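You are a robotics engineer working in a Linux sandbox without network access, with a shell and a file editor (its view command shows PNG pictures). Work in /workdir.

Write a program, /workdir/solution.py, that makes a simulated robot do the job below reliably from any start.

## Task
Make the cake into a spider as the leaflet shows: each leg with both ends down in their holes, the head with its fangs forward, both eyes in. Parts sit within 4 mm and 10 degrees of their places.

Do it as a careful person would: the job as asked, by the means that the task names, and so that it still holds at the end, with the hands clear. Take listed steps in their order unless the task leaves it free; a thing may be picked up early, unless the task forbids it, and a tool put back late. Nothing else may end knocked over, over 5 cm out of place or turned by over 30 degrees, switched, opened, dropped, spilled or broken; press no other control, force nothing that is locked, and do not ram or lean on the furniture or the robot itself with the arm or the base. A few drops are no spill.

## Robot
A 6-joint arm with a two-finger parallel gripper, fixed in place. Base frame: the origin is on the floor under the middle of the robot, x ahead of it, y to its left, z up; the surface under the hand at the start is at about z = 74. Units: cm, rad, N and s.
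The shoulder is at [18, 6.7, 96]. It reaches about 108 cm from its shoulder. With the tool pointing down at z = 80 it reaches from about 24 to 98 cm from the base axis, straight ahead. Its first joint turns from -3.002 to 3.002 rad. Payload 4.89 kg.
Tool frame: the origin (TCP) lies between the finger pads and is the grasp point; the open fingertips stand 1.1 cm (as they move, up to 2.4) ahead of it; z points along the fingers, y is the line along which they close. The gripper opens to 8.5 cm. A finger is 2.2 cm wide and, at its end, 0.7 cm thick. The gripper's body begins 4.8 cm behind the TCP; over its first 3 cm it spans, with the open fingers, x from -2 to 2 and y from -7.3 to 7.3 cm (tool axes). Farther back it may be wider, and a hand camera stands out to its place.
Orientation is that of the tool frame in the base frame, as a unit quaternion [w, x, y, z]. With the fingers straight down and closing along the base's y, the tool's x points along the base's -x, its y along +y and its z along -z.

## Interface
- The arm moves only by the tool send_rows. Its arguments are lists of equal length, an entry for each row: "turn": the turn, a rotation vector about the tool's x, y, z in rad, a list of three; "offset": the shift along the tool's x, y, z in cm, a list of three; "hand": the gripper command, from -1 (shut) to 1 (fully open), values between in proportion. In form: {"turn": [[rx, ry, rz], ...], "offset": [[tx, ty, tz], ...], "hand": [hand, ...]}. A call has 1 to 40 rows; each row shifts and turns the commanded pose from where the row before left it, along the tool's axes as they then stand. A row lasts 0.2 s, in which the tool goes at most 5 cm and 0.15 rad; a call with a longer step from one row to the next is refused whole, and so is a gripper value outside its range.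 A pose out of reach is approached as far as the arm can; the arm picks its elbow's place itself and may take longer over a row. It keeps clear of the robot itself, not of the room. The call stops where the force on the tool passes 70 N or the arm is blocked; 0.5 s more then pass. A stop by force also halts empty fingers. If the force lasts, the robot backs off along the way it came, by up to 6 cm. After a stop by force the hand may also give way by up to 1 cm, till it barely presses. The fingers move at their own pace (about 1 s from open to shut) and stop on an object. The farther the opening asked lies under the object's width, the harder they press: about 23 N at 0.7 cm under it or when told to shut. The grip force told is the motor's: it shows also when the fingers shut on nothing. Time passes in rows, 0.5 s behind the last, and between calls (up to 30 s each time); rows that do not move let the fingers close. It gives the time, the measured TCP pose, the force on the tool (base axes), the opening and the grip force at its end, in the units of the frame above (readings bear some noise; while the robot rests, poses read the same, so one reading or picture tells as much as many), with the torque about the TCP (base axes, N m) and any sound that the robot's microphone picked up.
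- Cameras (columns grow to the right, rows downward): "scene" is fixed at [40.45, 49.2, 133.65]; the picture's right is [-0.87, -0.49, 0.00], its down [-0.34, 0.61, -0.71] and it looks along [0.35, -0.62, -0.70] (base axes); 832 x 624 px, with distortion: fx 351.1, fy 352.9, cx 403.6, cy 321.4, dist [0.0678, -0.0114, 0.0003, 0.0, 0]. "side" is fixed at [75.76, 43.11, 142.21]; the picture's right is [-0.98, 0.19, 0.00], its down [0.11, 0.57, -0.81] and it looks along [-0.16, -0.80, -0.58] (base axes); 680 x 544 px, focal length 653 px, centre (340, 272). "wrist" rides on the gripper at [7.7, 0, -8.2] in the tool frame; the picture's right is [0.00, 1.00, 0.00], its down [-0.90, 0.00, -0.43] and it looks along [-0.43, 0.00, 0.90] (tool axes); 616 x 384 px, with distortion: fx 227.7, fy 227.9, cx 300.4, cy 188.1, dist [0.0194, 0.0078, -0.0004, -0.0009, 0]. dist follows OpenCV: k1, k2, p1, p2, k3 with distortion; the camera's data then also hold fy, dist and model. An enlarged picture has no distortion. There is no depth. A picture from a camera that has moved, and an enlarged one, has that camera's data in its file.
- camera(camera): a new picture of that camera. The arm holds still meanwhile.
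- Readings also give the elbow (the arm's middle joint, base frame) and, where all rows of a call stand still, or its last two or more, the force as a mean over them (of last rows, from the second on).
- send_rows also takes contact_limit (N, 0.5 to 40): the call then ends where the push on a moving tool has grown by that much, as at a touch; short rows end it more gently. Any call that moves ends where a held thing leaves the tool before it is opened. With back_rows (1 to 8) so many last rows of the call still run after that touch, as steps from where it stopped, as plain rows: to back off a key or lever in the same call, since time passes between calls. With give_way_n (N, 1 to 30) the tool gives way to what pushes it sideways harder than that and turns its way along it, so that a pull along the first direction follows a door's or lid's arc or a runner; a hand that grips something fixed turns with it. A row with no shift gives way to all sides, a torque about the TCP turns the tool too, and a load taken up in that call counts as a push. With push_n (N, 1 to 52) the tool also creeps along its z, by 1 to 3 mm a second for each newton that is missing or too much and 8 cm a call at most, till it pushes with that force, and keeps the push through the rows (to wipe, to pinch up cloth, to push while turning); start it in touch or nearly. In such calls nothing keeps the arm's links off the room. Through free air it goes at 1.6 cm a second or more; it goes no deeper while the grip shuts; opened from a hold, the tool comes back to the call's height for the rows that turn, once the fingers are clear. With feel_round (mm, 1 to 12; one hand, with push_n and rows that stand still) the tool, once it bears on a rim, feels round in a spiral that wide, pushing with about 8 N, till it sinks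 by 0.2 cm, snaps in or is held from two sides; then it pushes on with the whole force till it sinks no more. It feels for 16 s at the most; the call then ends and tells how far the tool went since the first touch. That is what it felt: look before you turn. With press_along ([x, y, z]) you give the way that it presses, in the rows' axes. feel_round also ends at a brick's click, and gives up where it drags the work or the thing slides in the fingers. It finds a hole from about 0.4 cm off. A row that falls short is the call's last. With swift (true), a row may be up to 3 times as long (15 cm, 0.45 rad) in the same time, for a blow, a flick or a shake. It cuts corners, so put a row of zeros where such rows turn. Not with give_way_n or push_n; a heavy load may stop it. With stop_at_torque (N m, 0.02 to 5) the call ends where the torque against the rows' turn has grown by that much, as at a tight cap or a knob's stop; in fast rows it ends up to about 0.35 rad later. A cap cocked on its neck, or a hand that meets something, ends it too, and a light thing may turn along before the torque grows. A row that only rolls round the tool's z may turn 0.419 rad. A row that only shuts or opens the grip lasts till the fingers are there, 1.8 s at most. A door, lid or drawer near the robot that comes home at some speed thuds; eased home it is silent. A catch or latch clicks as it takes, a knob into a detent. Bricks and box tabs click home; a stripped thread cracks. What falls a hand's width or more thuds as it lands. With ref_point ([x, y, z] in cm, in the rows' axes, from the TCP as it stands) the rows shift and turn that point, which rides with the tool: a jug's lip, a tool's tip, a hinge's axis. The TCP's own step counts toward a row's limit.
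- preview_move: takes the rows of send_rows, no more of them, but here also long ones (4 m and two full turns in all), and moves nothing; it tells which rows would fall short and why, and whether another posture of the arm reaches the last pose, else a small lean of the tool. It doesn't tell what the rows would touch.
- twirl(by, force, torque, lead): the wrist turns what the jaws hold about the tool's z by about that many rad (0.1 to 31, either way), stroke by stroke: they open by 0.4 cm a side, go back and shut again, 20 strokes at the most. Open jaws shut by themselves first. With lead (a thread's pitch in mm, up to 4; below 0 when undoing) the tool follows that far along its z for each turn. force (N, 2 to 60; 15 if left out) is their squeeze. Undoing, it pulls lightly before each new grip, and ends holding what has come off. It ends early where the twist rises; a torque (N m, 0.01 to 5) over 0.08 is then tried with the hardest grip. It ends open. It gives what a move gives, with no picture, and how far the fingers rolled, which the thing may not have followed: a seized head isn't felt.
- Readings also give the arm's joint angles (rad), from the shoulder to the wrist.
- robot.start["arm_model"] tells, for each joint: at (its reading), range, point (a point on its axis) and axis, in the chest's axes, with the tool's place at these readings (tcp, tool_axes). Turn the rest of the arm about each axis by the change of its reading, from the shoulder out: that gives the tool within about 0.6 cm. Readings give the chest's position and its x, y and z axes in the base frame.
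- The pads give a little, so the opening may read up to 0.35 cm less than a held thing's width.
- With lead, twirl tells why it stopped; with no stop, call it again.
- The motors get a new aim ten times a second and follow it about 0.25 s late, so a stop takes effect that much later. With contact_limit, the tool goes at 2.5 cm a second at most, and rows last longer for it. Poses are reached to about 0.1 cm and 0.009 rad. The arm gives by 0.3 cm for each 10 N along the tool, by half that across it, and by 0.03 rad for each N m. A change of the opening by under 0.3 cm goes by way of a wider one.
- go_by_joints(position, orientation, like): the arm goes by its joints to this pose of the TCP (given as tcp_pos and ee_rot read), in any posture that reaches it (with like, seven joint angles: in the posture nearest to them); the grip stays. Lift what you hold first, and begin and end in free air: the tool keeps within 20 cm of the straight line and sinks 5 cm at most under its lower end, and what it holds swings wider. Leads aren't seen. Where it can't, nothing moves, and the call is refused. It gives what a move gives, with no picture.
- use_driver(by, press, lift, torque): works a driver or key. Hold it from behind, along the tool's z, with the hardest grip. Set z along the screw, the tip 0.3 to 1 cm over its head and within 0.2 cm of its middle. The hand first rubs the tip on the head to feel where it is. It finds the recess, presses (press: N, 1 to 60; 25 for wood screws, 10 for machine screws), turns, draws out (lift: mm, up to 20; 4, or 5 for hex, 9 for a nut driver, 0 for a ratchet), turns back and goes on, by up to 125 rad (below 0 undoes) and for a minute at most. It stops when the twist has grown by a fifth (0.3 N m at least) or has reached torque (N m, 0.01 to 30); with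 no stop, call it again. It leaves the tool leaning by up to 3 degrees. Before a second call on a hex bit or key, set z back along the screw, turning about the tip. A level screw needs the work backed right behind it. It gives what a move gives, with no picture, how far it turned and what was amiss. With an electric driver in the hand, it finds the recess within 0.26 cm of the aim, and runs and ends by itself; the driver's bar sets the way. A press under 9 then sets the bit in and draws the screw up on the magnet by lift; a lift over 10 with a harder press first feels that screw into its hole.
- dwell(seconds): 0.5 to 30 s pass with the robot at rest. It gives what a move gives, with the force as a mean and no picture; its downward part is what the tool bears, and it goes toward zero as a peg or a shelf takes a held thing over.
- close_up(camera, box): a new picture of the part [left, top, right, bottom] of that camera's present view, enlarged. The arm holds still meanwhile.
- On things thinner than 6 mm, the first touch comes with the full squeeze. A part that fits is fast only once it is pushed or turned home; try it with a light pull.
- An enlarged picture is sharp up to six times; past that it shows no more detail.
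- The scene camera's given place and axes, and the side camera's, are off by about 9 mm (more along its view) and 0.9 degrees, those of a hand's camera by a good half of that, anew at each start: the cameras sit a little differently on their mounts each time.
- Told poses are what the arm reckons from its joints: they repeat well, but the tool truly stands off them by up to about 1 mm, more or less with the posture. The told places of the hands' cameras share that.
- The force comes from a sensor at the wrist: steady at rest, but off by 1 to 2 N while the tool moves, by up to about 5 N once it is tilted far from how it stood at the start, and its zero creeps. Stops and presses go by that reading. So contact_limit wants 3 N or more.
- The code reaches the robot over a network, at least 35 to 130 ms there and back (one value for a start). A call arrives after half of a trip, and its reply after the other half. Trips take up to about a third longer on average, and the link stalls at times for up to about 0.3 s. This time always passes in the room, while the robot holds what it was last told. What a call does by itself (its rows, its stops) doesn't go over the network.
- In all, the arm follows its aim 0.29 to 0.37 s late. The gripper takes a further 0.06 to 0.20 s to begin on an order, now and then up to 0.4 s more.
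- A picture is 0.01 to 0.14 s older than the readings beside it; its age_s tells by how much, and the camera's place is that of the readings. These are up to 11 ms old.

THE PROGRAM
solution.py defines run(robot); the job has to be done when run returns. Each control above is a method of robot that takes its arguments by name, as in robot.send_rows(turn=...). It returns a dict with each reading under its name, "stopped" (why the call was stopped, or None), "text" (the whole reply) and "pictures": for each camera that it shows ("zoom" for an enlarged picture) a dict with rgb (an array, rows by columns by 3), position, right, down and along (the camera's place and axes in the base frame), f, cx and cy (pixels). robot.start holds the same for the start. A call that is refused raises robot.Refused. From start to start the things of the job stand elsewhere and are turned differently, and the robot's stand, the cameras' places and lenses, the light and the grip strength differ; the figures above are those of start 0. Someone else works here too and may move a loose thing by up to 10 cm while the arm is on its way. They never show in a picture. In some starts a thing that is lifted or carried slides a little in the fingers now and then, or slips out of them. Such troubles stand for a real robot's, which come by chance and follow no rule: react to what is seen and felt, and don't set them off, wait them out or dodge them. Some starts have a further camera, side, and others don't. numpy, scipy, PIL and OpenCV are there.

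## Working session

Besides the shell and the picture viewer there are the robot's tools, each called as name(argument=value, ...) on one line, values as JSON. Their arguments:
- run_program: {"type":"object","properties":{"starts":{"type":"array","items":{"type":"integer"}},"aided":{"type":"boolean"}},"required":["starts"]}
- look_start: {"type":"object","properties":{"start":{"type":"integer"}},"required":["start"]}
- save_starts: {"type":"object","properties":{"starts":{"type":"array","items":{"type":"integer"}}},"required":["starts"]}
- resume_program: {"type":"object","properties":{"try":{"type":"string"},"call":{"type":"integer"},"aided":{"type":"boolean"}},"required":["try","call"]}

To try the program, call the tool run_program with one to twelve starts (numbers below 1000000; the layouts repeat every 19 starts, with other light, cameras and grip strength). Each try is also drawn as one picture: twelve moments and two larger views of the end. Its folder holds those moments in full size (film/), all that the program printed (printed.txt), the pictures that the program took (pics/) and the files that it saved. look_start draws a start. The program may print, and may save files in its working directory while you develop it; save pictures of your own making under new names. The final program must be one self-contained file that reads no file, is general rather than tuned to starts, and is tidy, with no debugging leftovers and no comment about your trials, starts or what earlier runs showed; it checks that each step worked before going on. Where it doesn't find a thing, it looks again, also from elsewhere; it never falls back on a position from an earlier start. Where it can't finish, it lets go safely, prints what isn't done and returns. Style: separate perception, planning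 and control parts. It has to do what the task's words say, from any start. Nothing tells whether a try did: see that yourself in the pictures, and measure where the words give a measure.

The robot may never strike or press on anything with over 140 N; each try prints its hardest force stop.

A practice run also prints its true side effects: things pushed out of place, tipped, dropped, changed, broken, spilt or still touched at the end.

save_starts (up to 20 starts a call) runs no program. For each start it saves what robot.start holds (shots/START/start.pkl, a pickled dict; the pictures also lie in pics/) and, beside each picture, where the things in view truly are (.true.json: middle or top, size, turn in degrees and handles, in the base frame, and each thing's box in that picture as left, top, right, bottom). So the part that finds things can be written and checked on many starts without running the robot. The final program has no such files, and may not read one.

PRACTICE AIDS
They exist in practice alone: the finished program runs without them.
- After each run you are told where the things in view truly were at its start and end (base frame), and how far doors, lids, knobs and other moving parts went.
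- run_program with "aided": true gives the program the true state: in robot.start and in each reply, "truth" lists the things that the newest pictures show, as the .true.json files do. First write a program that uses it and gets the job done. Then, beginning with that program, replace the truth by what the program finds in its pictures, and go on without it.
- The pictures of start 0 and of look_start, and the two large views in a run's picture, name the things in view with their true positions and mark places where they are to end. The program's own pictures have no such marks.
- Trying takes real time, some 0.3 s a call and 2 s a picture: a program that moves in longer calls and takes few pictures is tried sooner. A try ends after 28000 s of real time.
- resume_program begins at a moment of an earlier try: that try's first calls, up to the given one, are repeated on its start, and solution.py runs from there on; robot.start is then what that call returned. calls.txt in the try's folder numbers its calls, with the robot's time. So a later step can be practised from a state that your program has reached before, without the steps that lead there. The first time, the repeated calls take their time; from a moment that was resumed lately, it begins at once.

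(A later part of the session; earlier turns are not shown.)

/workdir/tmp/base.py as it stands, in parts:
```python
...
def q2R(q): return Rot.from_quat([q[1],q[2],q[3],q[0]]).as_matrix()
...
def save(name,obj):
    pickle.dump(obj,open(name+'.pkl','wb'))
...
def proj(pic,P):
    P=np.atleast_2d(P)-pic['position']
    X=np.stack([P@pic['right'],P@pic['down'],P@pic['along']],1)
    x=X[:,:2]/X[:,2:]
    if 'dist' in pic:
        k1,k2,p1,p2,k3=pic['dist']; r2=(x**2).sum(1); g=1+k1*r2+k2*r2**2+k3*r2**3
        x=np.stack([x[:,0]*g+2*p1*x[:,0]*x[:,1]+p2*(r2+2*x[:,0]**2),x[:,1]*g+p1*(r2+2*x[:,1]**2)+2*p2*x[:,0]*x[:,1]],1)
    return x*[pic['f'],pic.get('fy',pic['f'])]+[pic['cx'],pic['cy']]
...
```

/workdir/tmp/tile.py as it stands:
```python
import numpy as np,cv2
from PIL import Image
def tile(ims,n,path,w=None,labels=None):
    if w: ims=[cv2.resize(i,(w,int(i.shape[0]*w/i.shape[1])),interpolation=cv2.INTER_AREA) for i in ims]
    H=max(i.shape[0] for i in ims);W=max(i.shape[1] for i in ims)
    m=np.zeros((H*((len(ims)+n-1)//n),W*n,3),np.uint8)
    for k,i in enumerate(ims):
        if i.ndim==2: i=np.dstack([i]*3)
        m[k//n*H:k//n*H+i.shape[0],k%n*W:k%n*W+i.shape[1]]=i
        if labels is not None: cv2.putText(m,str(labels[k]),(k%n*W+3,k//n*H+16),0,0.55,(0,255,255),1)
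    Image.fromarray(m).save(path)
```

View /workdir/tmp/c.png

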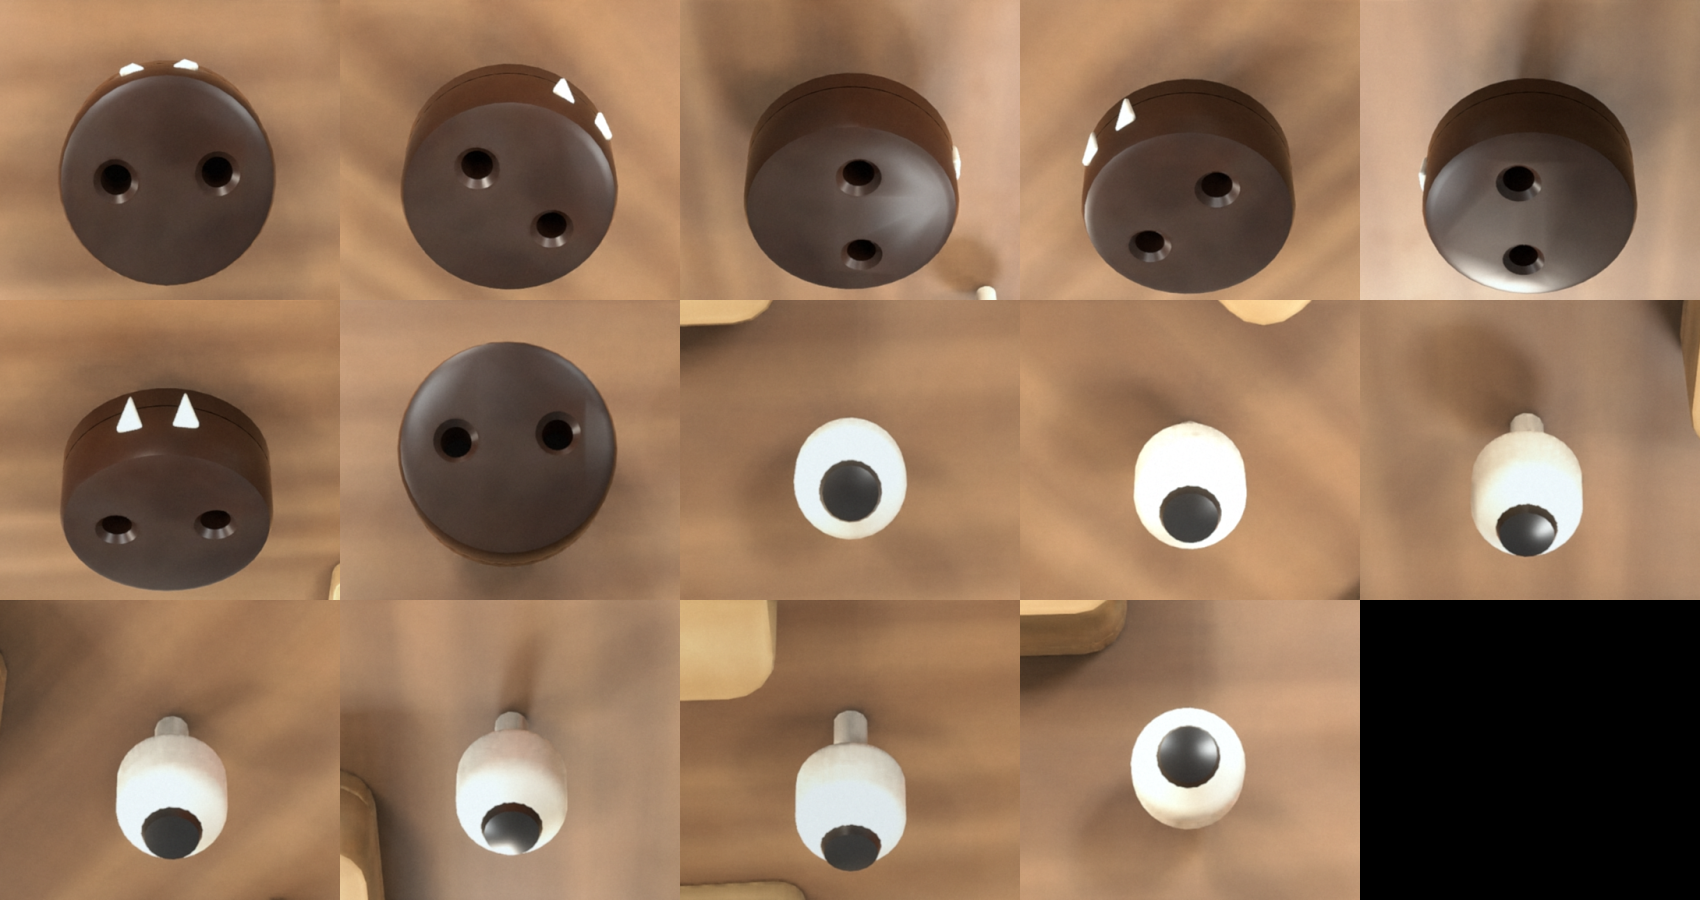

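```bash
cd /workdir; cat > tmp/ba1.py <<'E'
exec(open('/workdir/tmp/base.py').read())
import sys; sys.path.insert(0,'tmp')
from tile import *
np.set_printoptions(suppress=True,linewidth=200)
g=pickle.load(open('runs/003_start0/geo.pkl','rb'))
for w in g['cake'][::2]+g['head'][::2]:
    R=q2R(w['q']); print((R.T@(w['position']-w['tcp'])).round(2),(R.T@w['right']).round(4),(R.T@w['along']).round(4),w['f'],w['cx'],w['cy'])
def rect(pic,c,yaw,z,half=(16,16),s=30):
    u=np.arange(-half[0],half[0],1/s); v=np.arange(-half[1],half[1],1/s)
    Y,X=np.meshgrid(-u,-v)
    P=np.stack([c[0]+np.cos(yaw)*X-np.sin(yaw)*Y,c[1]+np.sin(yaw)*X+np.cos(yaw)*Y,X*0+z],-1)
    uv=proj(pic,P.reshape(-1,3)).reshape(*X.shape,2).astype(np.float32)
    return cv2.remap(pic['rgb'],uv[...,0],uv[...,1],cv2.INTER_CUBIC)
a=rect(g['cake'][0],(64.5,-33.3),np.radians(135),75.8,(16,12),40)
for i in range(0,a.shape[1],40): a[:,i]=a[:,i]*0.8
for i in range(0,a.shape[0],40): a[i]=a[i]*0.8
Image.fromarray(a).save('tmp/a.png')
E
python3 tmp/ba1.py
```

```text
[ 7.65  0.   -8.24] [ 0.0023  1.     -0.    ] [-0.43    0.0009  0.9028] 427.1 308.1 280.2
[ 7.7   0.02 -8.24] [ 0.0015  1.     -0.0009] [-0.4308  0.0015  0.9024] 433.4 308.1 282.5
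[ 7.74  0.05 -8.2 ] [0.0006 1.     0.0003] [-0.4314  0.0001  0.9021] 428.2 308.1 277.7
[ 7.64 -0.03 -8.25] [0.0018 1.     0.0012] [-0.4303 -0.0004  0.9027] 427.1 308.1 280.2
[ 7.71 -0.07 -8.18] [ 0.0015  1.     -0.0004] [-0.4299  0.001   0.9029] 427.1 306.2 280.2
[ 7.64  0.06 -8.2 ] [ 0.0011  1.     -0.0003] [-0.4313  0.0007  0.9023] 441.9 309.0 284.3
[ 7.67  0.04 -8.21] [ 0.0019  1.0001 -0.0004] [-0.4323  0.0013  0.9018] 1180.2 307.3 430.4
[ 7.68  0.04 -8.21] [-0.0002  1.     -0.0009] [-0.4299  0.0008  0.9028] 1189.9 309.8 434.9
[ 7.65  0.05 -8.17] [0.     1.     0.0003] [-0.4317 -0.0003  0.902 ] 1188.8 304.5 437.4
```

View /workdir/tmp/a.png

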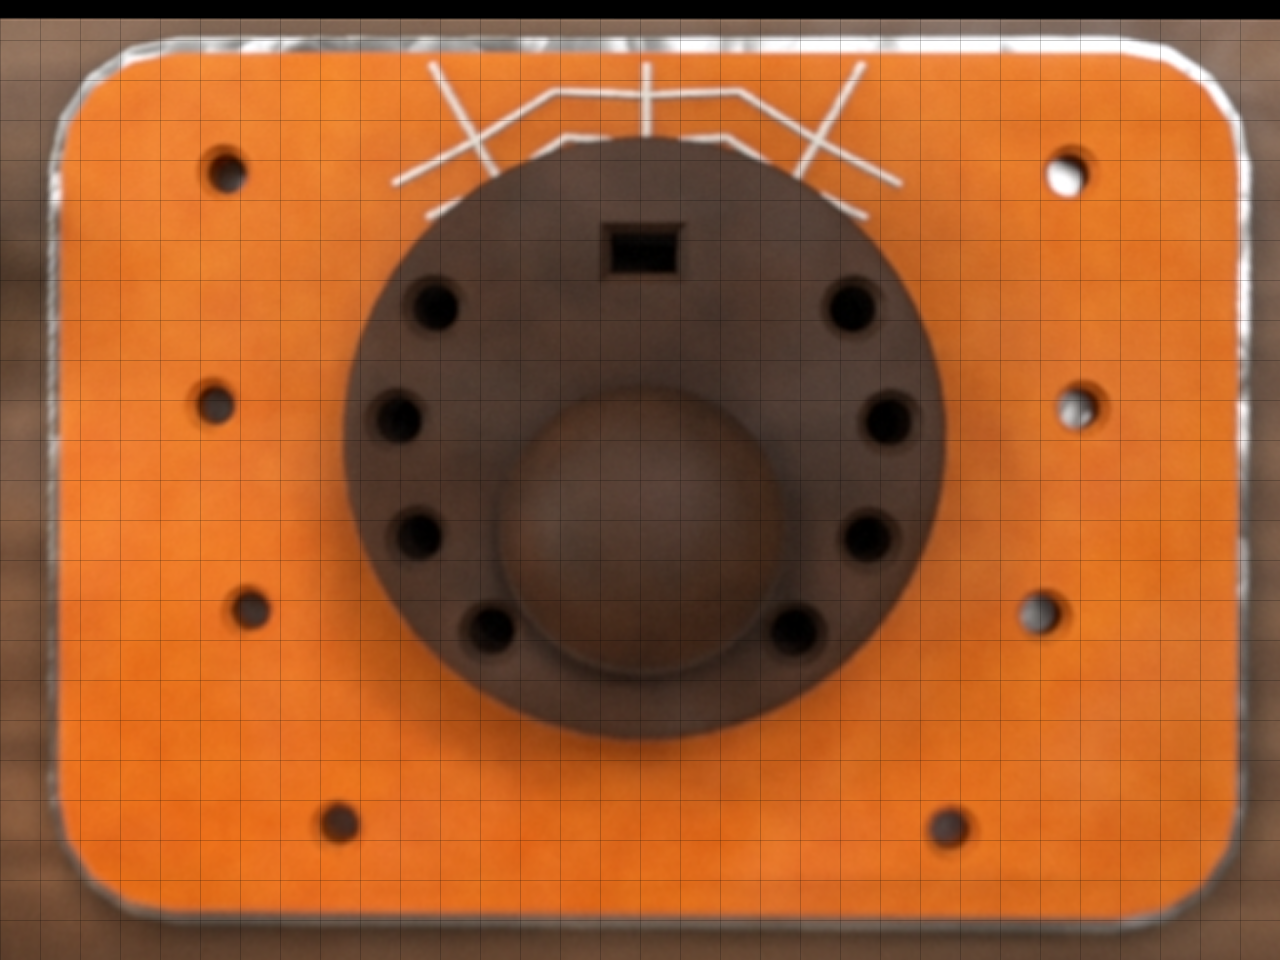

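```bash
cd /workdir; cat > tmp/fit0.py <<'E'
exec(open('/workdir/tmp/base.py').read())
import sys; sys.path.insert(0,'/workdir/tmp')
from tile import *
from scipy.optimize import least_squares
from scipy.ndimage import map_coordinates, gaussian_filter1d
np.set_printoptions(suppress=True,linewidth=200,precision=3)
def unit(v): return v/np.linalg.norm(v,axis=-1,keepdims=True)
NOMR=Rot.from_rotvec([0,-np.arcsin(0.4308),0]).as_matrix()@np.array([[0,-1,0],[1,0,0],[0,0,1.]])
NOMP=np.array([7.68,0,-8.2])
class V:
    def __init__(s,pic,src='cam'):
        s.rgb=pic['rgb']; s.f=pic['f']; s.c=np.array([pic['cx'],pic['cy']])
        if src=='cam':
            s.R0=Rot.from_matrix(np.column_stack([pic['right'],pic['down'],pic['along']])).as_matrix(); s.p0=np.array(pic['position'])
        else:
            R=q2R(pic['q']); s.R0=R@NOMR; s.p0=pic['tcp']+R@NOMP
        s.setcal(np.zeros(6))
        im=s.rgb.astype(np.float32)
        s.ch={'v':cv2.GaussianBlur(im.mean(2),(0,0),.7),'o':cv2.GaussianBlur(im[...,0]-im[...,2],(0,0),.7),'g':cv2.GaussianBlur(im[...,1]-.5*im[...,0]-.5*im[...,2],(0,0),.7),'r':cv2.GaussianBlur(im[...,0],(0,0),.7),'b':cv2.GaussianBlur(im[...,2],(0,0),.7)}
        s.ch['lv']=40*np.log(s.ch['v']+10)
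        s.ch['p']=-s.ch['g']
    def setcal(s,c): s.p=s.p0+s.R0@c[:3]; s.R=s.R0@Rot.from_rotvec(c[3:]).as_matrix()
    def proj(s,P):
        X=(P-s.p)@s.R; return X[...,:2]/X[...,2:]*s.f+s.c
    def measure(s,P,M,ch,L,sign=1,thr=1.5):
        u=s.proj(P); n=unit((M@s.R)[:,:2]); t=np.arange(-L-2,L+2.01,.5)
        pts=u[:,None]+t[None,:,None]*n[:,None]
        pr=map_coordinates(s.ch[ch],[pts[...,1],pts[...,0]],order=1,mode='nearest')
        g=gaussian_filter1d(pr,1.5,axis=1,order=1)*2
        g=np.abs(g) if sign==0 else g*sign
        k=np.argmax(g[:,4:-4],1)+4; i=np.arange(len(k)); a,b,c=g[i,k-1],g[i,k],g[i,k+1]
        d=t[k]+.25*(a-c)/np.minimum(a-2*b+c,-1e-6)
        H,W=s.rgb.shape[:2]
        ok=(b>thr)&(b>=a)&(b>=c)&(u[:,0]>3)&(u[:,1]>3)&(u[:,0]<W-4)&(u[:,1]<H-4)
        return u+d[:,None]*n,n,ok
def circle(c,r,n,eye,a0=0,a1=2*np.pi):
    a=a0+(np.arange(n)+.5)/n*(a1-a0); N=np.stack([np.cos(a),np.sin(a),0*a],1); P=np.array(c)+r*N
    return crease(P,np.cross([0,0,1],N),N,eye)
def crease(P,T,N,eye):
    M=unit(np.cross(P-eye,T)); return P,M*np.sign((M*N).sum(1))[:,None]
def seg(a,b,n,N,eye):
    a,b=np.array(a,float),np.array(b,float); t=((np.arange(n)+.5)/n)[:,None]
    return crease(a+t*(b-a),np.tile(b-a,(n,1)),np.tile(N,(n,1)),eye)
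def pose(x,y,z,yaw): return Rot.from_rotvec([0,0,yaw]).as_matrix(),np.array([x,y,z])
def fit(views,model,x0,free,Ls,prior=None,draw=None,percam=0):
    """model(par,view)-> list of (P,M,ch,sign,mask) in world"""
    par=dict(x0); 
    def setv(par):
        for i,v in enumerate(views): v.setcal(np.array([par.get(k,0) for k in('cx','cy','cz','rx','ry','rz')]))
    for L in Ls:
        setv(par); obs=[]
        for v in views:
            o=[]
            for P,M,ch,sg,mask in model(par,v):
                u,n,ok=v.measure(P,M,ch,L,sg); o.append((u,n,ok&mask))
            obs.append([np.concatenate(z) for z in zip(*o)]+[np.concatenate([[j]*len(z[0]) for j,z in enumerate(o)])])
        def res(x,split=False):
            p=dict(par); p.update(zip(free,x)); setv(p); r=[]
            for v,(u,n,ok,_) in zip(views,obs):
                P=np.concatenate([m[0] for m in model(p,v)]); r.append(((v.proj(P)-u)*n).sum(1)[ok])
            if split: return r
            return np.concatenate(r+[[ (p[k]-m)/sd for k,(m,sd) in (prior or {}).items()]])
        s=least_squares(res,[par[k] for k in free],loss='soft_l1' if L>4 else 'cauchy',f_scale=max(.4,L/6),x_scale='jac',max_nfev=12)
        par.update(zip(free,s.x)); r=res(s.x,True)
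    print('med res',np.array([np.median(abs(x)) for x in r]),[len(x) for x in r])
    if draw:
        ims=[]
        for v,(u,n,ok,_) in zip(views,obs):
            im=cv2.resize(v.rgb,None,fx=2,fy=2,interpolation=cv2.INTER_CUBIC)
            for P,M,ch,sg,mask in model(par,v):
                for q in v.proj(P[mask]): cv2.circle(im,tuple(np.round((q*2+.5)*8).astype(int)),8,(0,255,255),-1,cv2.LINE_AA,3)
            ims.append(im)
        draw(ims)
    return par
E
cat > tmp/ba2.py <<'E'
exec(open('/workdir/tmp/fit0.py').read())
g=pickle.load(open('runs/003_start0/geo.pkl','rb'))
x0=dict(x=64.5,y=-33.3,yaw=np.radians(135),zb=75.5,zc=80.2,R=6.5,ccx=1.0,bw=15,bh=11,rin=.5,rout=.68,ch=.2,sx=4.8,sa=.5,sb=.75,cx=0,cy=0,cz=0,rx=0,ry=0,rz=0,rinb=.5)
for i,(a,l) in enumerate([(58,12.9),(86,11.1),(114,11.1),(142,12.9)]):
    a=np.radians(a); x0.update({f'hx{i}':1+5.3*np.cos(a),f'hy{i}':5.3*np.sin(a),f'fx{i}':1+l*np.cos(a),f'fy{i}':l*np.sin(a)})
def model(p,v):
    R,t=pose(p['x'],p['y'],0,p['yaw']); e=R.T@(v.p-t); out=[]
    def add(PM,ch,sg,mask=None):
        P,M=PM; out.append((P@R.T+t,M@R.T,ch,sg,np.ones(len(P),bool) if mask is None else mask))
    def free(P): # not hidden by the cake
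        k=(p['zc']-P[:,2])/(e[2]-P[:,2]); Q=P+k[:,None]*(e-P); return np.hypot(Q[:,0]-p['ccx'],Q[:,1])>p['R']+.2
    P,M=circle([p['ccx'],0,p['zc']],p['R'],90,e); N=P-[p['ccx'],0,p['zc']]; add((P,M),'r',1,((e-P)*N).sum(1)<0)
    w,h=p['bw'],p['bh']
    for a,b,N in (([h,-12],[h,12],[1,0,0]),([-h,-12],[-h,12],[-1,0,0]),([-8,w],[8,w],[0,1,0]),([-8,-w],[8,-w],[0,-1,0])):
        P,M=seg(a+[p['zb']],b+[p['zb']],25,N,e); add((P,M),'o',-1,((e-P)@N<0)&free(P))
    for i in range(4):
        for s in(1,-1):
            add(circle([p[f'hx{i}'],s*p[f'hy{i}'],p['zc']-p['ch']],p['rin'],12,e),'v',1)
            P,M=circle([p[f'fx{i}'],s*p[f'fy{i}'],p['zb']-p['ch']],p['rinb'],12,e); add((P,M),'o',1,free(P))
    z=p['zc']-p['ch']; a,b=p['sa'],p['sb']
    for s in(1,-1):
        add(seg([p['sx']+s*a,-b*.8,z],[p['sx']+s*a,b*.8,z],6,[s,0,0],e),'v',1)
        add(seg([p['sx']-a*.7,s*b,z],[p['sx']+a*.7,s*b,z],4,[0,s,0],e),'v',1)
    return out
if __name__=='__main__':
  for src in('cam','tcp'):
    views=[V(p,src) for p in g['cake']]
    par=fit(views,model,x0,['x','y','yaw','zb','zc','ccx','cx','cy','cz','rx','ry','rz'],[14,8,5])
    par=fit(views,model,par,[k for k in x0 if k!='rout'],[5,3,2.5],draw=lambda ims:tile([ims[i] for i in(0,3,5,10)],2,'tmp/a.png',900))
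    print({k:round(float(v),4) for k,v in par.items()},np.degrees(par['yaw']))
    for i in range(4):
        h=np.array([par[f'hx{i}']-par['ccx'],par[f'hy{i}']]);f=np.array([par[f'fx{i}']-par['ccx'],par[f'fy{i}']])
        print(np.linalg.norm(h),np.degrees(np.arctan2(h[1],h[0])),np.linalg.norm(f),np.degrees(np.arctan2(f[1],f[0])),np.linalg.norm(f-h))
    pickle.dump(par,open(f'tmp/par_{src}.pkl','wb'))
E
time python3 tmp/ba2.py
```

```text
med res [0.467 0.663 0.816 0.537 0.511 0.475 0.419 0.451 0.809 0.568 0.876] [397, 375, 385, 360, 347, 367, 362, 347, 368, 396, 348]
med res [0.162 0.239 0.191 0.242 0.164 0.219 0.12  0.135 0.285 0.182 0.335] [383, 367, 375, 346, 328, 354, 343, 332, 350, 376, 346]
{'x': 64.5926, 'y': -33.3168, 'yaw': 2.3596, 'zb': 75.502, 'zc': 79.953, 'R': 6.5267, 'ccx': 1.2061, 'bw': 14.9442, 'bh': 10.9427, 'rin': 0.4967, 'rout': 0.68, 'ch': -0.05, 'sx': 5.2219, 'sa': 0.4453, 'sb': 0.7171, 'cx': 0.285, 'cy': -0.1238, 'cz': -0.1938, 'rx': -0.0038, 'ry': -0.0101, 'rz': -0.01, 'rinb': 0.4829, 'hx0': 4.0208, 'hy0': 4.4861, 'fx0': 7.8546, 'fy0': 10.6304, 'hx1': 1.5885, 'hy1': 5.2772, 'fx1': 1.9742, 'fy1': 10.9114, 'hx2': -0.9307, 'hy2': 4.8384, 'fx2': -3.2325, 'fy2': 9.9919, 'hx3': -2.9539, 'hy3': 3.2654, 'fx3': -8.662, 'fy3': 7.7173} 135.1943087681623
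5.296027763410922 57.894978130206326 12.538222582544304 57.977302032629105 7.242204283516332
5.29104225529416 85.85505227966762 10.938367154691695 85.97328299261137 5.647346718421327
5.2892207181084965 113.82845013633943 10.933374455323202 113.95155804241227 5.644177387840122
5.288502322851707 141.86978097082402 12.52734386001769 141.97301767551141 7.238856393616861
med res [0.466 0.697 0.932 0.577 0.705 0.528 0.512 0.471 0.613 0.566 0.893] [396, 375, 384, 360, 346, 367, 365, 347, 368, 395, 347]
med res [0.173 0.183 0.354 0.292 0.346 0.167 0.321 0.145 0.188 0.204 0.41 ] [380, 367, 375, 347, 329, 351, 346, 334, 350, 376, 347]
{'x': 64.5267, 'y': -33.2995, 'yaw': 2.3591, 'zb': 75.3788, 'zc': 79.8331, 'R': 6.5317, 'ccx': 1.2079, 'bw': 14.9504, 'bh': 10.9502, 'rin': 0.4978, 'rout': 0.68, 'ch': -0.0576, 'sx': 5.2268, 'sa': 0.4482, 'sb': 0.7181, 'cx': 0.2437, 'cy': -0.1717, 'cz': -0.118, 'rx': -0.0033, 'ry': -0.0087, 'rz': -0.0102, 'rinb': 0.4847, 'hx0': 4.0217, 'hy0': 4.4893, 'fx0': 7.8574, 'fy0': 10.6321, 'hx1': 1.588, 'hy1': 5.2809, 'fx1': 1.9785, 'fy1': 10.9164, 'hx2': -0.931, 'hy2': 4.8411, 'fx2': -3.2318, 'fy2': 9.9981, 'hx3': -2.9527, 'hy3': 3.2674, 'fx3': -8.6621, 'fy3': 7.7212} 135.16377917580618
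5.298285601965009 57.92117717788315 12.540299497219708 57.97733517555497 7.2420183021397415
5.294517949820175 85.88271161008566 10.943598820421219 85.96204556518803 5.649090702814563
5.292527989588327 113.83649770721127 10.939516899991757 113.94368078435328 5.647006850333154
5.2901792075521 141.85683115632997 12.53127118707202 141.96418949412208 7.241108051046718
real	0m38.924s
user	0m45.869s
sys	0m0.264s
```

View /workdir/tmp/a.png

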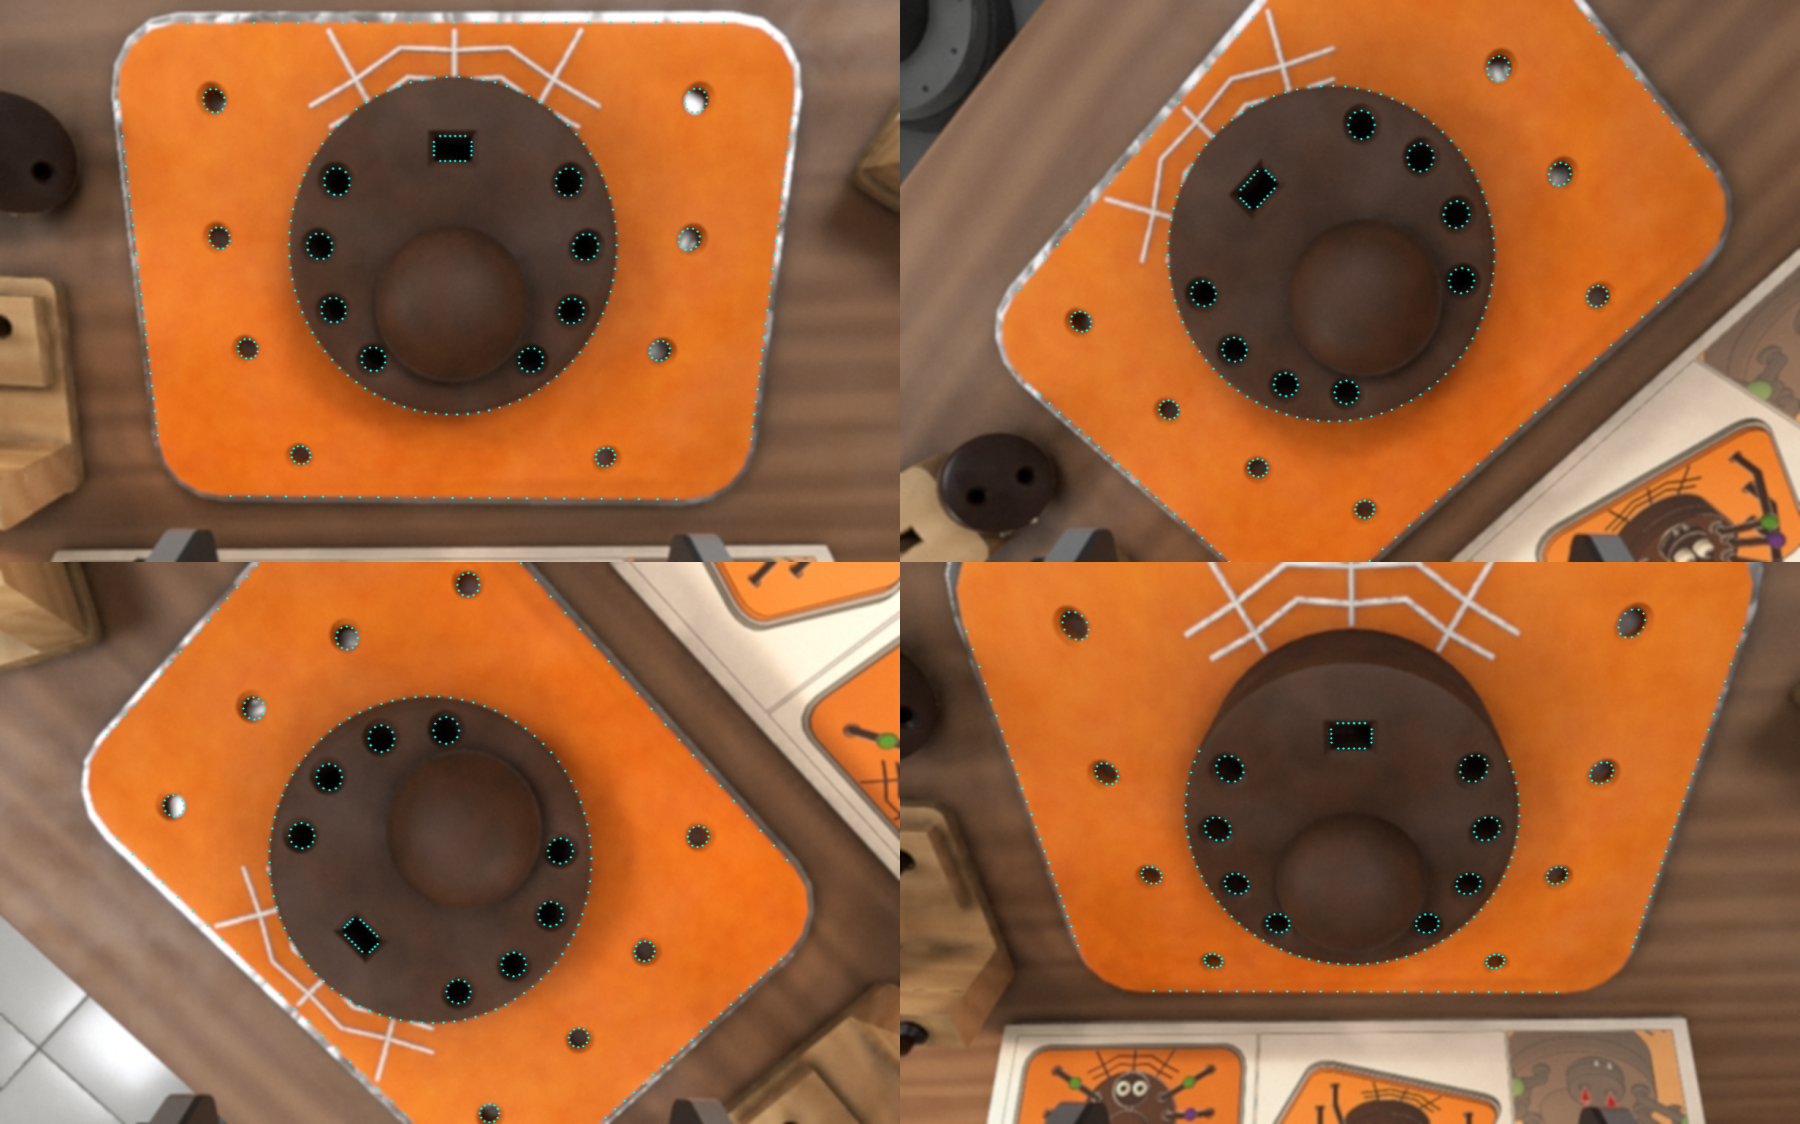

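```bash
cd /workdir; cat >> tmp/fit0.py <<'E'
def rod(a,b,r,n,eye,t0=0,t1=1):
    a,b=np.array(a,float),np.array(b,float); d=unit(b-a); w=eye-a; w=w-d*(w@d); D=np.linalg.norm(w); w/=D; s=np.cross(d,w)
    t=(t0+(np.arange(n)+.5)/n*(t1-t0))[:,None]; P=[];M=[]
    for sg in(1,-1):
        N=w*r/D+sg*s*np.sqrt(1-(r/D)**2); P.append(a+t*(b-a)+r*N); M.append(np.tile(N,(n,1)))
    return np.concatenate(P),np.concatenate(M)
def ball(c,r,n,eye):
    c=np.array(c,float); w=eye-c; D=np.linalg.norm(w); w/=D; s=unit(np.cross(w,[.3,.9,.1])); t=np.cross(w,s); a=np.arange(n)[:,None]/n*2*np.pi
    N=w*r/D+np.sqrt(1-(r/D)**2)*(np.cos(a)*s+np.sin(a)*t); return c+r*N,N
E
cat > tmp/ba3.py <<'E'
exec(open('/workdir/tmp/fit0.py').read())
g=pickle.load(open('runs/003_start0/geo.pkl','rb')); cal=pickle.load(open('tmp/par_cam.pkl','rb'))
views=[V(p) for p in g['leg']]
for v in views: v.setcal(np.array([cal[k] for k in('cx','cy','cz','rx','ry','rz')]))
def tri(uvs):
    A=np.zeros((3,3));b=np.zeros(3)
    for i,uv in uvs.items():
        v=views[i]; d=unit(v.R@np.r_[(np.array(uv)-v.c)/v.f,1]); M=np.eye(3)-np.outer(d,d); A+=M;b+=M@v.p
    return np.linalg.solve(A,b)
K=tri({0:(292,281),1:(291,247),2:(298,249),3:(309,213),4:(309,162)});A=tri({0:(210,160),1:(212,174),2:(236,101)});H=tri({0:(410,204),1:(410,197),2:(371,263)});C=tri({0:(404,184),1:(404,186),2:(369,245)})
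K2=tri({0:(316,322),1:(316,341),2:(222,316),3:(164,227),4:(162,193)});A2=tri({1:(258,276),2:(187,208),3:(183,126),4:(190,142)});H2=tri({0:(394,272),1:(398,302),2:(284,320)})
print(K,A,H,C,K2,A2,H2)
ims=[]
for name,K,A,H,span,ch in(('long',K,A,H,7.25,'g'),('short',K2,A2,H2,5.65,'p')):
    x0=dict(x=H[0],y=H[1],yaw=np.radians(133),hz=H[2]-80.2,kx=np.linalg.norm((K-H)[:2]),kz=K[2]-80.2,az=A[2]-80.2,span=span,r1=.37,r2=.37,r3=.36,rb=.85,rc=.65,**{k:cal[k] for k in('cx','cy','cz','rx','ry','rz')})
    def model(p,v):
        R,t=pose(p['x'],p['y'],80.2,p['yaw']); e=R.T@(v.p-t); out=[]
        def add(PM,ch,sg,mask=None):
            P,M=PM; out.append((P@R.T+t,M@R.T,ch,sg,np.ones(len(P),bool) if mask is None else mask))
        k=[p['kx'],0,p['kz']]
        add(ball(k,p['rb'],30,e),ch,-1)
        add(rod([0,0,p['hz']],k,p['r1'],15,e,.1,.7),'v',1)
        add(rod(k,[p['span'],0,p['az']],p['r2'],15,e,.3,.95),'v',1)
        add(rod([p['span'],0,p['az']],[p['span'],0,-4.3],p['r3'],10,e,.1,.8),'v',1)
        add(circle([0,0,0.05],p['rc'],20,e),'v',1)
        return out
    par=fit(views,model,x0,['x','y','yaw','hz','kx','kz','az','r1','r2','r3','rb','rc','span'],[8,5,3,3],draw=lambda i:ims.extend([i[0],i[2]]))
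    print(name,{k:round(float(v),3) for k,v in par.items()},np.degrees(par['yaw']))
tile(ims,2,'tmp/a.png',800)
E
time python3 tmp/ba3.py
```

```text
[ 52.881 -52.83   84.731] [ 50.627 -50.432  79.258] [ 55.709 -55.924  81.299] [ 55.649 -55.783  80.383] [ 49.951 -56.704  83.633] [ 48.194 -54.774  79.324] [ 52.159 -59.319  80.972]
med res [0.244 0.4   0.222 0.286 0.428] [123, 123, 124, 109, 118]
long {'x': 55.601, 'y': -55.816, 'yaw': 2.312, 'hz': 1.203, 'kx': 4.047, 'kz': 4.526, 'az': -0.744, 'span': 7.281, 'r1': 0.416, 'r2': 0.423, 'r3': 0.416, 'rb': 0.834, 'rc': 0.744, 'cx': 0.285, 'cy': -0.124, 'cz': -0.194, 'rx': -0.004, 'ry': -0.01, 'rz': -0.01} 132.4430231399764
med res [0.215 0.3   0.221 0.37  0.401] [97, 125, 125, 118, 117]
short {'x': 52.075, 'y': -59.056, 'yaw': 2.308, 'hz': 1.199, 'kx': 3.162, 'kz': 3.426, 'az': -0.751, 'span': 5.676, 'r1': 0.403, 'r2': 0.417, 'r3': 0.4, 'rb': 0.834, 'rc': 0.743, 'cx': 0.285, 'cy': -0.124, 'cz': -0.194, 'rx': -0.004, 'ry': -0.01, 'rz': -0.01} 132.26379661169835<string>:79: RuntimeWarning: invalid value encountered in sqrt

real	0m2.879s
user	0m2.844s
sys	0m0.196s
```

View /workdir/tmp/a.png

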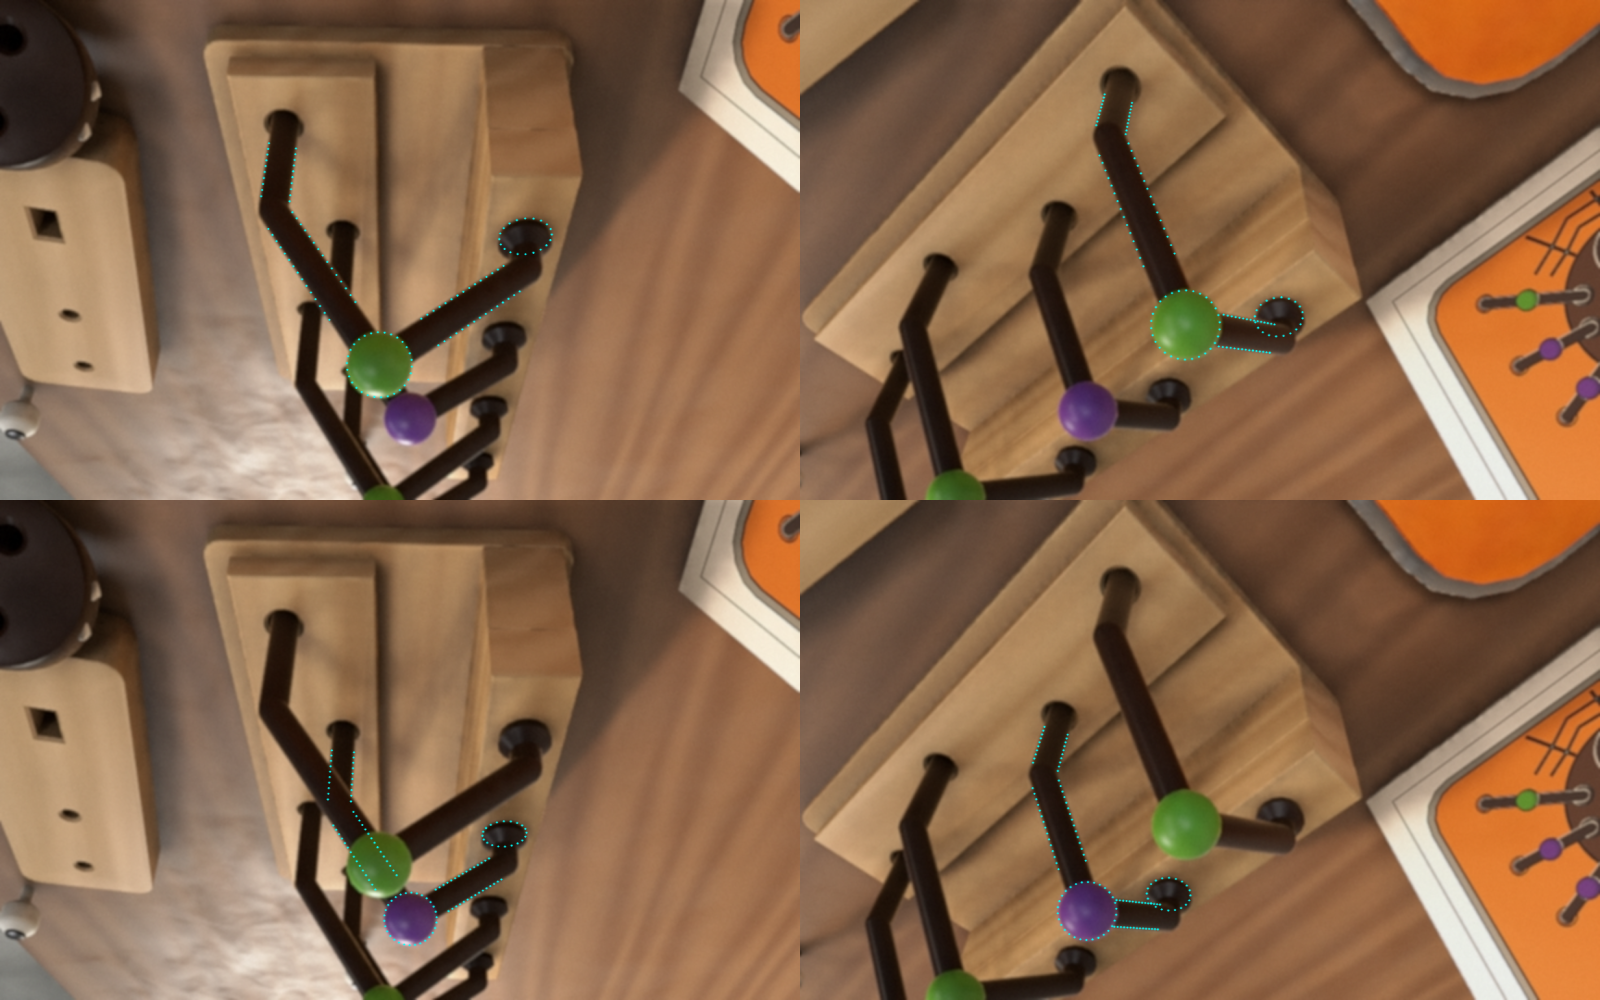

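```bash
cd /workdir; cat > tmp/ba4.py <<'E'
exec(open('/workdir/tmp/fit0.py').read())
g=pickle.load(open('runs/004_start3/geo.pkl','rb'))
CK=('cx','cy','cz','rx','ry','rz')
def lathe(prof,e,n):
    """silhouette samples of a convex body of revolution: prof list of (r,z)"""
    a=np.arange(96)/96*2*np.pi
    P=np.concatenate([np.stack([r*np.cos(a),r*np.sin(a),0*a+z],1) for r,z in prof])
    c=P.mean(0); w=unit(c-e); s=unit(np.cross(w,[.3,.9,.1])); t=np.cross(w,s)
    X=np.stack([(P-e)@s,(P-e)@t],1)/((P-e)@w)[:,None]
    b=np.arange(n)/n*2*np.pi; D=np.stack([np.cos(b),np.sin(b)],1); S=X@D.T; k=S.argmax(0); h=S.max(0)
    return P[k],unit(D[:,:1]*s+D[:,1:]*t-h[:,None]*w)
views=[V(p) for p in g['head']]
x0=dict(x=24.8,y=-65.2,z=75.5,yaw=np.radians(138),R=2.5,h=2.3,bev=.15,hx=.4,hy=1.2,hr=.35,hd=.2,ro=.55,**{k:0 for k in CK})
def model(p,v):
    R,t=pose(p['x'],p['y'],p['z'],p['yaw']); e=R.T@(v.p-t); out=[]
    def add(PM,ch,sg,mask=None):
        P,M=PM; out.append((P@R.T+t,M@R.T,ch,sg,np.ones(len(P),bool) if mask is None else mask))
    add(lathe([(p['R'],0),(p['R'],p['h']-p['bev']),(p['R']-p['bev'],p['h'])],e,80),'r',1)
    for s in(1,-1): add(circle([p['hx'],s*p['hy'],p['h']-p['hd']],p['hr'],16,e),'lv',1)
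    return out
pr={k:(0,.3 if k[0]=='c' else .006) for k in CK}
par=fit(views,model,x0,['x','y','yaw',*CK],[40,25,12],pr)
ims=[]
par=fit(views,model,par,['x','y','yaw','R','h','bev','hx','hy','hr','hd',*CK],[12,8,5,4,4],pr,draw=lambda i:ims.extend([i[0],i[2],i[5]]))
print({k:round(float(v),3) for k,v in par.items()},np.degrees(par['yaw']))
def tri(uvs):
    A=np.zeros((3,3));b=np.zeros(3)
    for i,uv in uvs.items():
        v=views[i]; d=unit(v.R@np.r_[(np.array(uv)-v.c)/v.f,1]); M=np.eye(3)-np.outer(d,d); A+=M;b+=M@v.p
    return np.linalg.solve(A,b)
R,t=pose(par['x'],par['y'],par['z'],par['yaw'])
# unwrap wall
v=views[5]; A,Z=np.meshgrid(np.arange(-1,1,.004),np.arange(2.6,-.4,-.01)); P=np.stack([2.55*np.cos(A),2.55*np.sin(A),Z],-1)@R.T+t
uv=v.proj(P).astype(np.float32); un=cv2.remap(v.rgb,uv[...,0],uv[...,1],cv2.INTER_LINEAR)
n,l,st,ce=cv2.connectedComponentsWithStats((un.min(2)>170).astype(np.uint8))
for i in range(1,n): print('fang ang',-1+.004*ce[i,0],'z',2.6-.01*ce[i,1],'top',2.6-.01*st[i,1],'h',st[i,3]*.01,'w',st[i,2]*.004*2.55)
views=[V(p) for p in g['eye']]
x0=dict(x=43.2,y=-48.1,z=74,R=.95,r0=.7,z0=1.2,z1=1.45,z2=2.3,r3=.75,z3=2.7,r4=.5,z4=2.85,zp=2.85,rp=.5,rs=.28,**{k:par[k] for k in CK})
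def model(p,v):
    R,t=pose(p['x'],p['y'],p['z'],0); e=R.T@(v.p-t); out=[]
    def add(PM,ch,sg,mask=None):
        P,M=PM; out.append((P@R.T+t,M@R.T,ch,sg,np.ones(len(P),bool) if mask is None else mask))
    add(lathe([(p['r0'],p['z0']),(p['R'],p['z1']),(p['R'],p['z2']),(p['r3'],p['z3']),(p['r4'],p['z4'])],e,60),'b',-1)
    add(circle([0,0,p['zp']],p['rp'],24,e),'b',1)
    add(rod([0,0,0],[0,0,.6],p['rs'],4,e),'b',-1,np.full(8,np.hypot(*e[:2])/e[2]>.8))
    return out
par=fit(views,model,x0,['x','y'],[40,25,12])
par=fit(views,model,par,['x','y','R','z0','z1','z2','z3','zp','rp','rs'],[12,8,5,4,4],draw=lambda i:ims.extend([i[0],i[2],i[5]]))
print({k:round(float(v),3) for k,v in par.items()})
tile([i[:,200:1030] for i in ims],3,'tmp/a.png',500)
E
time python3 tmp/ba4.py
```

```text
med res [3.114 1.734 2.169 1.397 2.458 1.249 3.18 ] [112, 111, 112, 112, 110, 112, 112]
med res [1.146 0.832 0.429 1.118 0.488 0.496 0.494] [107, 107, 112, 106, 112, 112, 112]
{'x': 24.797, 'y': -65.226, 'z': 75.5, 'yaw': 2.409, 'R': 2.698, 'h': 2.082, 'bev': 0.067, 'hx': 0.237, 'hy': 1.267, 'hr': 0.376, 'hd': 0.066, 'ro': 0.55, 'cx': -0.27, 'cy': 0.308, 'cz': -2.939, 'rx': -0.0, 'ry': 0.016, 'rz': -0.006} 138.03712545316793
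fang ang -0.26086031746031746 z 0.6817169312169313 top 1.07 h 1.07 w 0.6222
fang ang 0.2842846328538986 z 0.6737572546050974 top 1.07 h 1.07 w 0.6527999999999999
med res [5.43  5.326 4.244 5.319 4.593 4.554 4.966] [84, 84, 71, 82, 74, 75, 84]
med res [0.316 0.82  0.997 0.762 0.747 1.887 1.498] [84, 84, 80, 79, 79, 86, 84]
{'x': 43.258, 'y': -48.113, 'z': 74.0, 'R': 1.032, 'r0': 0.7, 'z0': 1.2, 'z1': 1.226, 'z2': 2.202, 'r3': 0.75, 'z3': 2.615, 'r4': 0.5, 'z4': 2.85, 'zp': 2.745, 'rp': 0.567, 'rs': 0.352, 'cx': -0.27, 'cy': 0.308, 'cz': -2.939, 'rx': -0.0, 'ry': 0.016, 'rz': -0.006}
real	0m3.323s
user	0m4.452s
sys	0m0.160s
```

View /workdir/tmp/a.png

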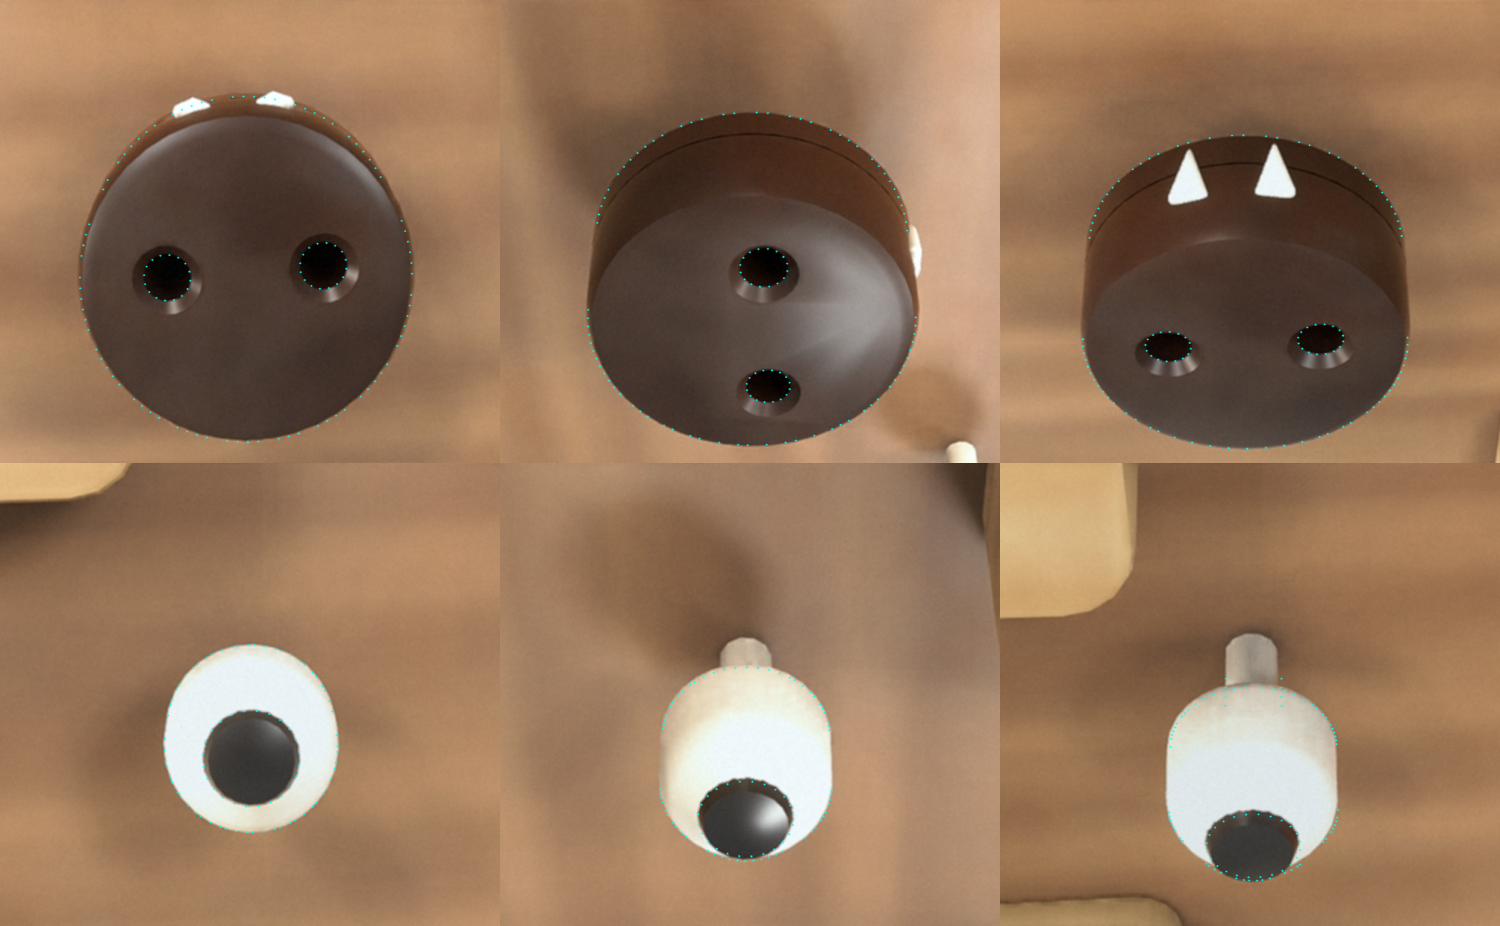

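```bash
cd /workdir; sed -i "s/\['x','y','yaw','R','h','bev'/['x','y','z','yaw','h','bev'/; s/\['x','y','R','z0','z1','z2','z3','zp','rp','rs'\]/['x','y','z0','z1','z2','z3','r0','r3','zp','rp','rs']/; s/>.8))/>.6))/; s/rod(\[0,0,0\],\[0,0,.6\]/rod([0,0,0],[0,0,.3]/" tmp/ba4.py; python3 tmp/ba4.py; python3 - <<'E'
import pickle,sys
sys.path.insert(0,'/workdir/tmp')
from PIL import Image
import numpy as np,cv2
im=np.array(Image.open('/workdir/runs/002_start0/pics/002_zoom.png').convert('RGB'))
E
```

```text
med res [3.114 1.734 2.169 1.397 2.458 1.249 3.18 ] [112, 111, 112, 112, 110, 112, 112]
med res [1.005 0.461 0.55  0.55  1.061 0.615 0.278] [106, 107, 112, 106, 112, 112, 112]
{'x': 24.796, 'y': -65.226, 'z': 75.913, 'yaw': 2.408, 'R': 2.5, 'h': 1.986, 'bev': 0.233, 'hx': 0.201, 'hy': 1.161, 'hr': 0.345, 'hd': 0.157, 'ro': 0.55, 'cx': -0.228, 'cy': 0.409, 'cz': -1.069, 'rx': 0.017, 'ry': 0.015, 'rz': -0.006} 137.9644572762891
fang ang -0.24386839607719069 z 0.8581018664979436 top 1.21 h 0.98 w 0.5609999999999999
fang ang 0.24937233394271785 z 0.8618860450944548 top 1.22 h 0.98 w 0.5814
med res [1.108 3.305 3.048 4.007 3.862 3.99  3.684] [84, 84, 91, 89, 89, 81, 83]
med res [0.26  0.52  1.257 0.548 0.819 1.205 1.511] [84, 84, 89, 90, 84, 80, 84]
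{'x': 43.254, 'y': -48.116, 'z': 74.0, 'R': 0.95, 'r0': 0.794, 'z0': 1.622, 'z1': 1.589, 'z2': 2.507, 'r3': 0.826, 'z3': 2.42, 'r4': 0.5, 'z4': 2.85, 'zp': 3.008, 'rp': 0.52, 'rs': 0.302, 'cx': -0.228, 'cy': 0.409, 'cz': -1.069, 'rx': 0.017, 'ry': 0.015, 'rz': -0.006}
```

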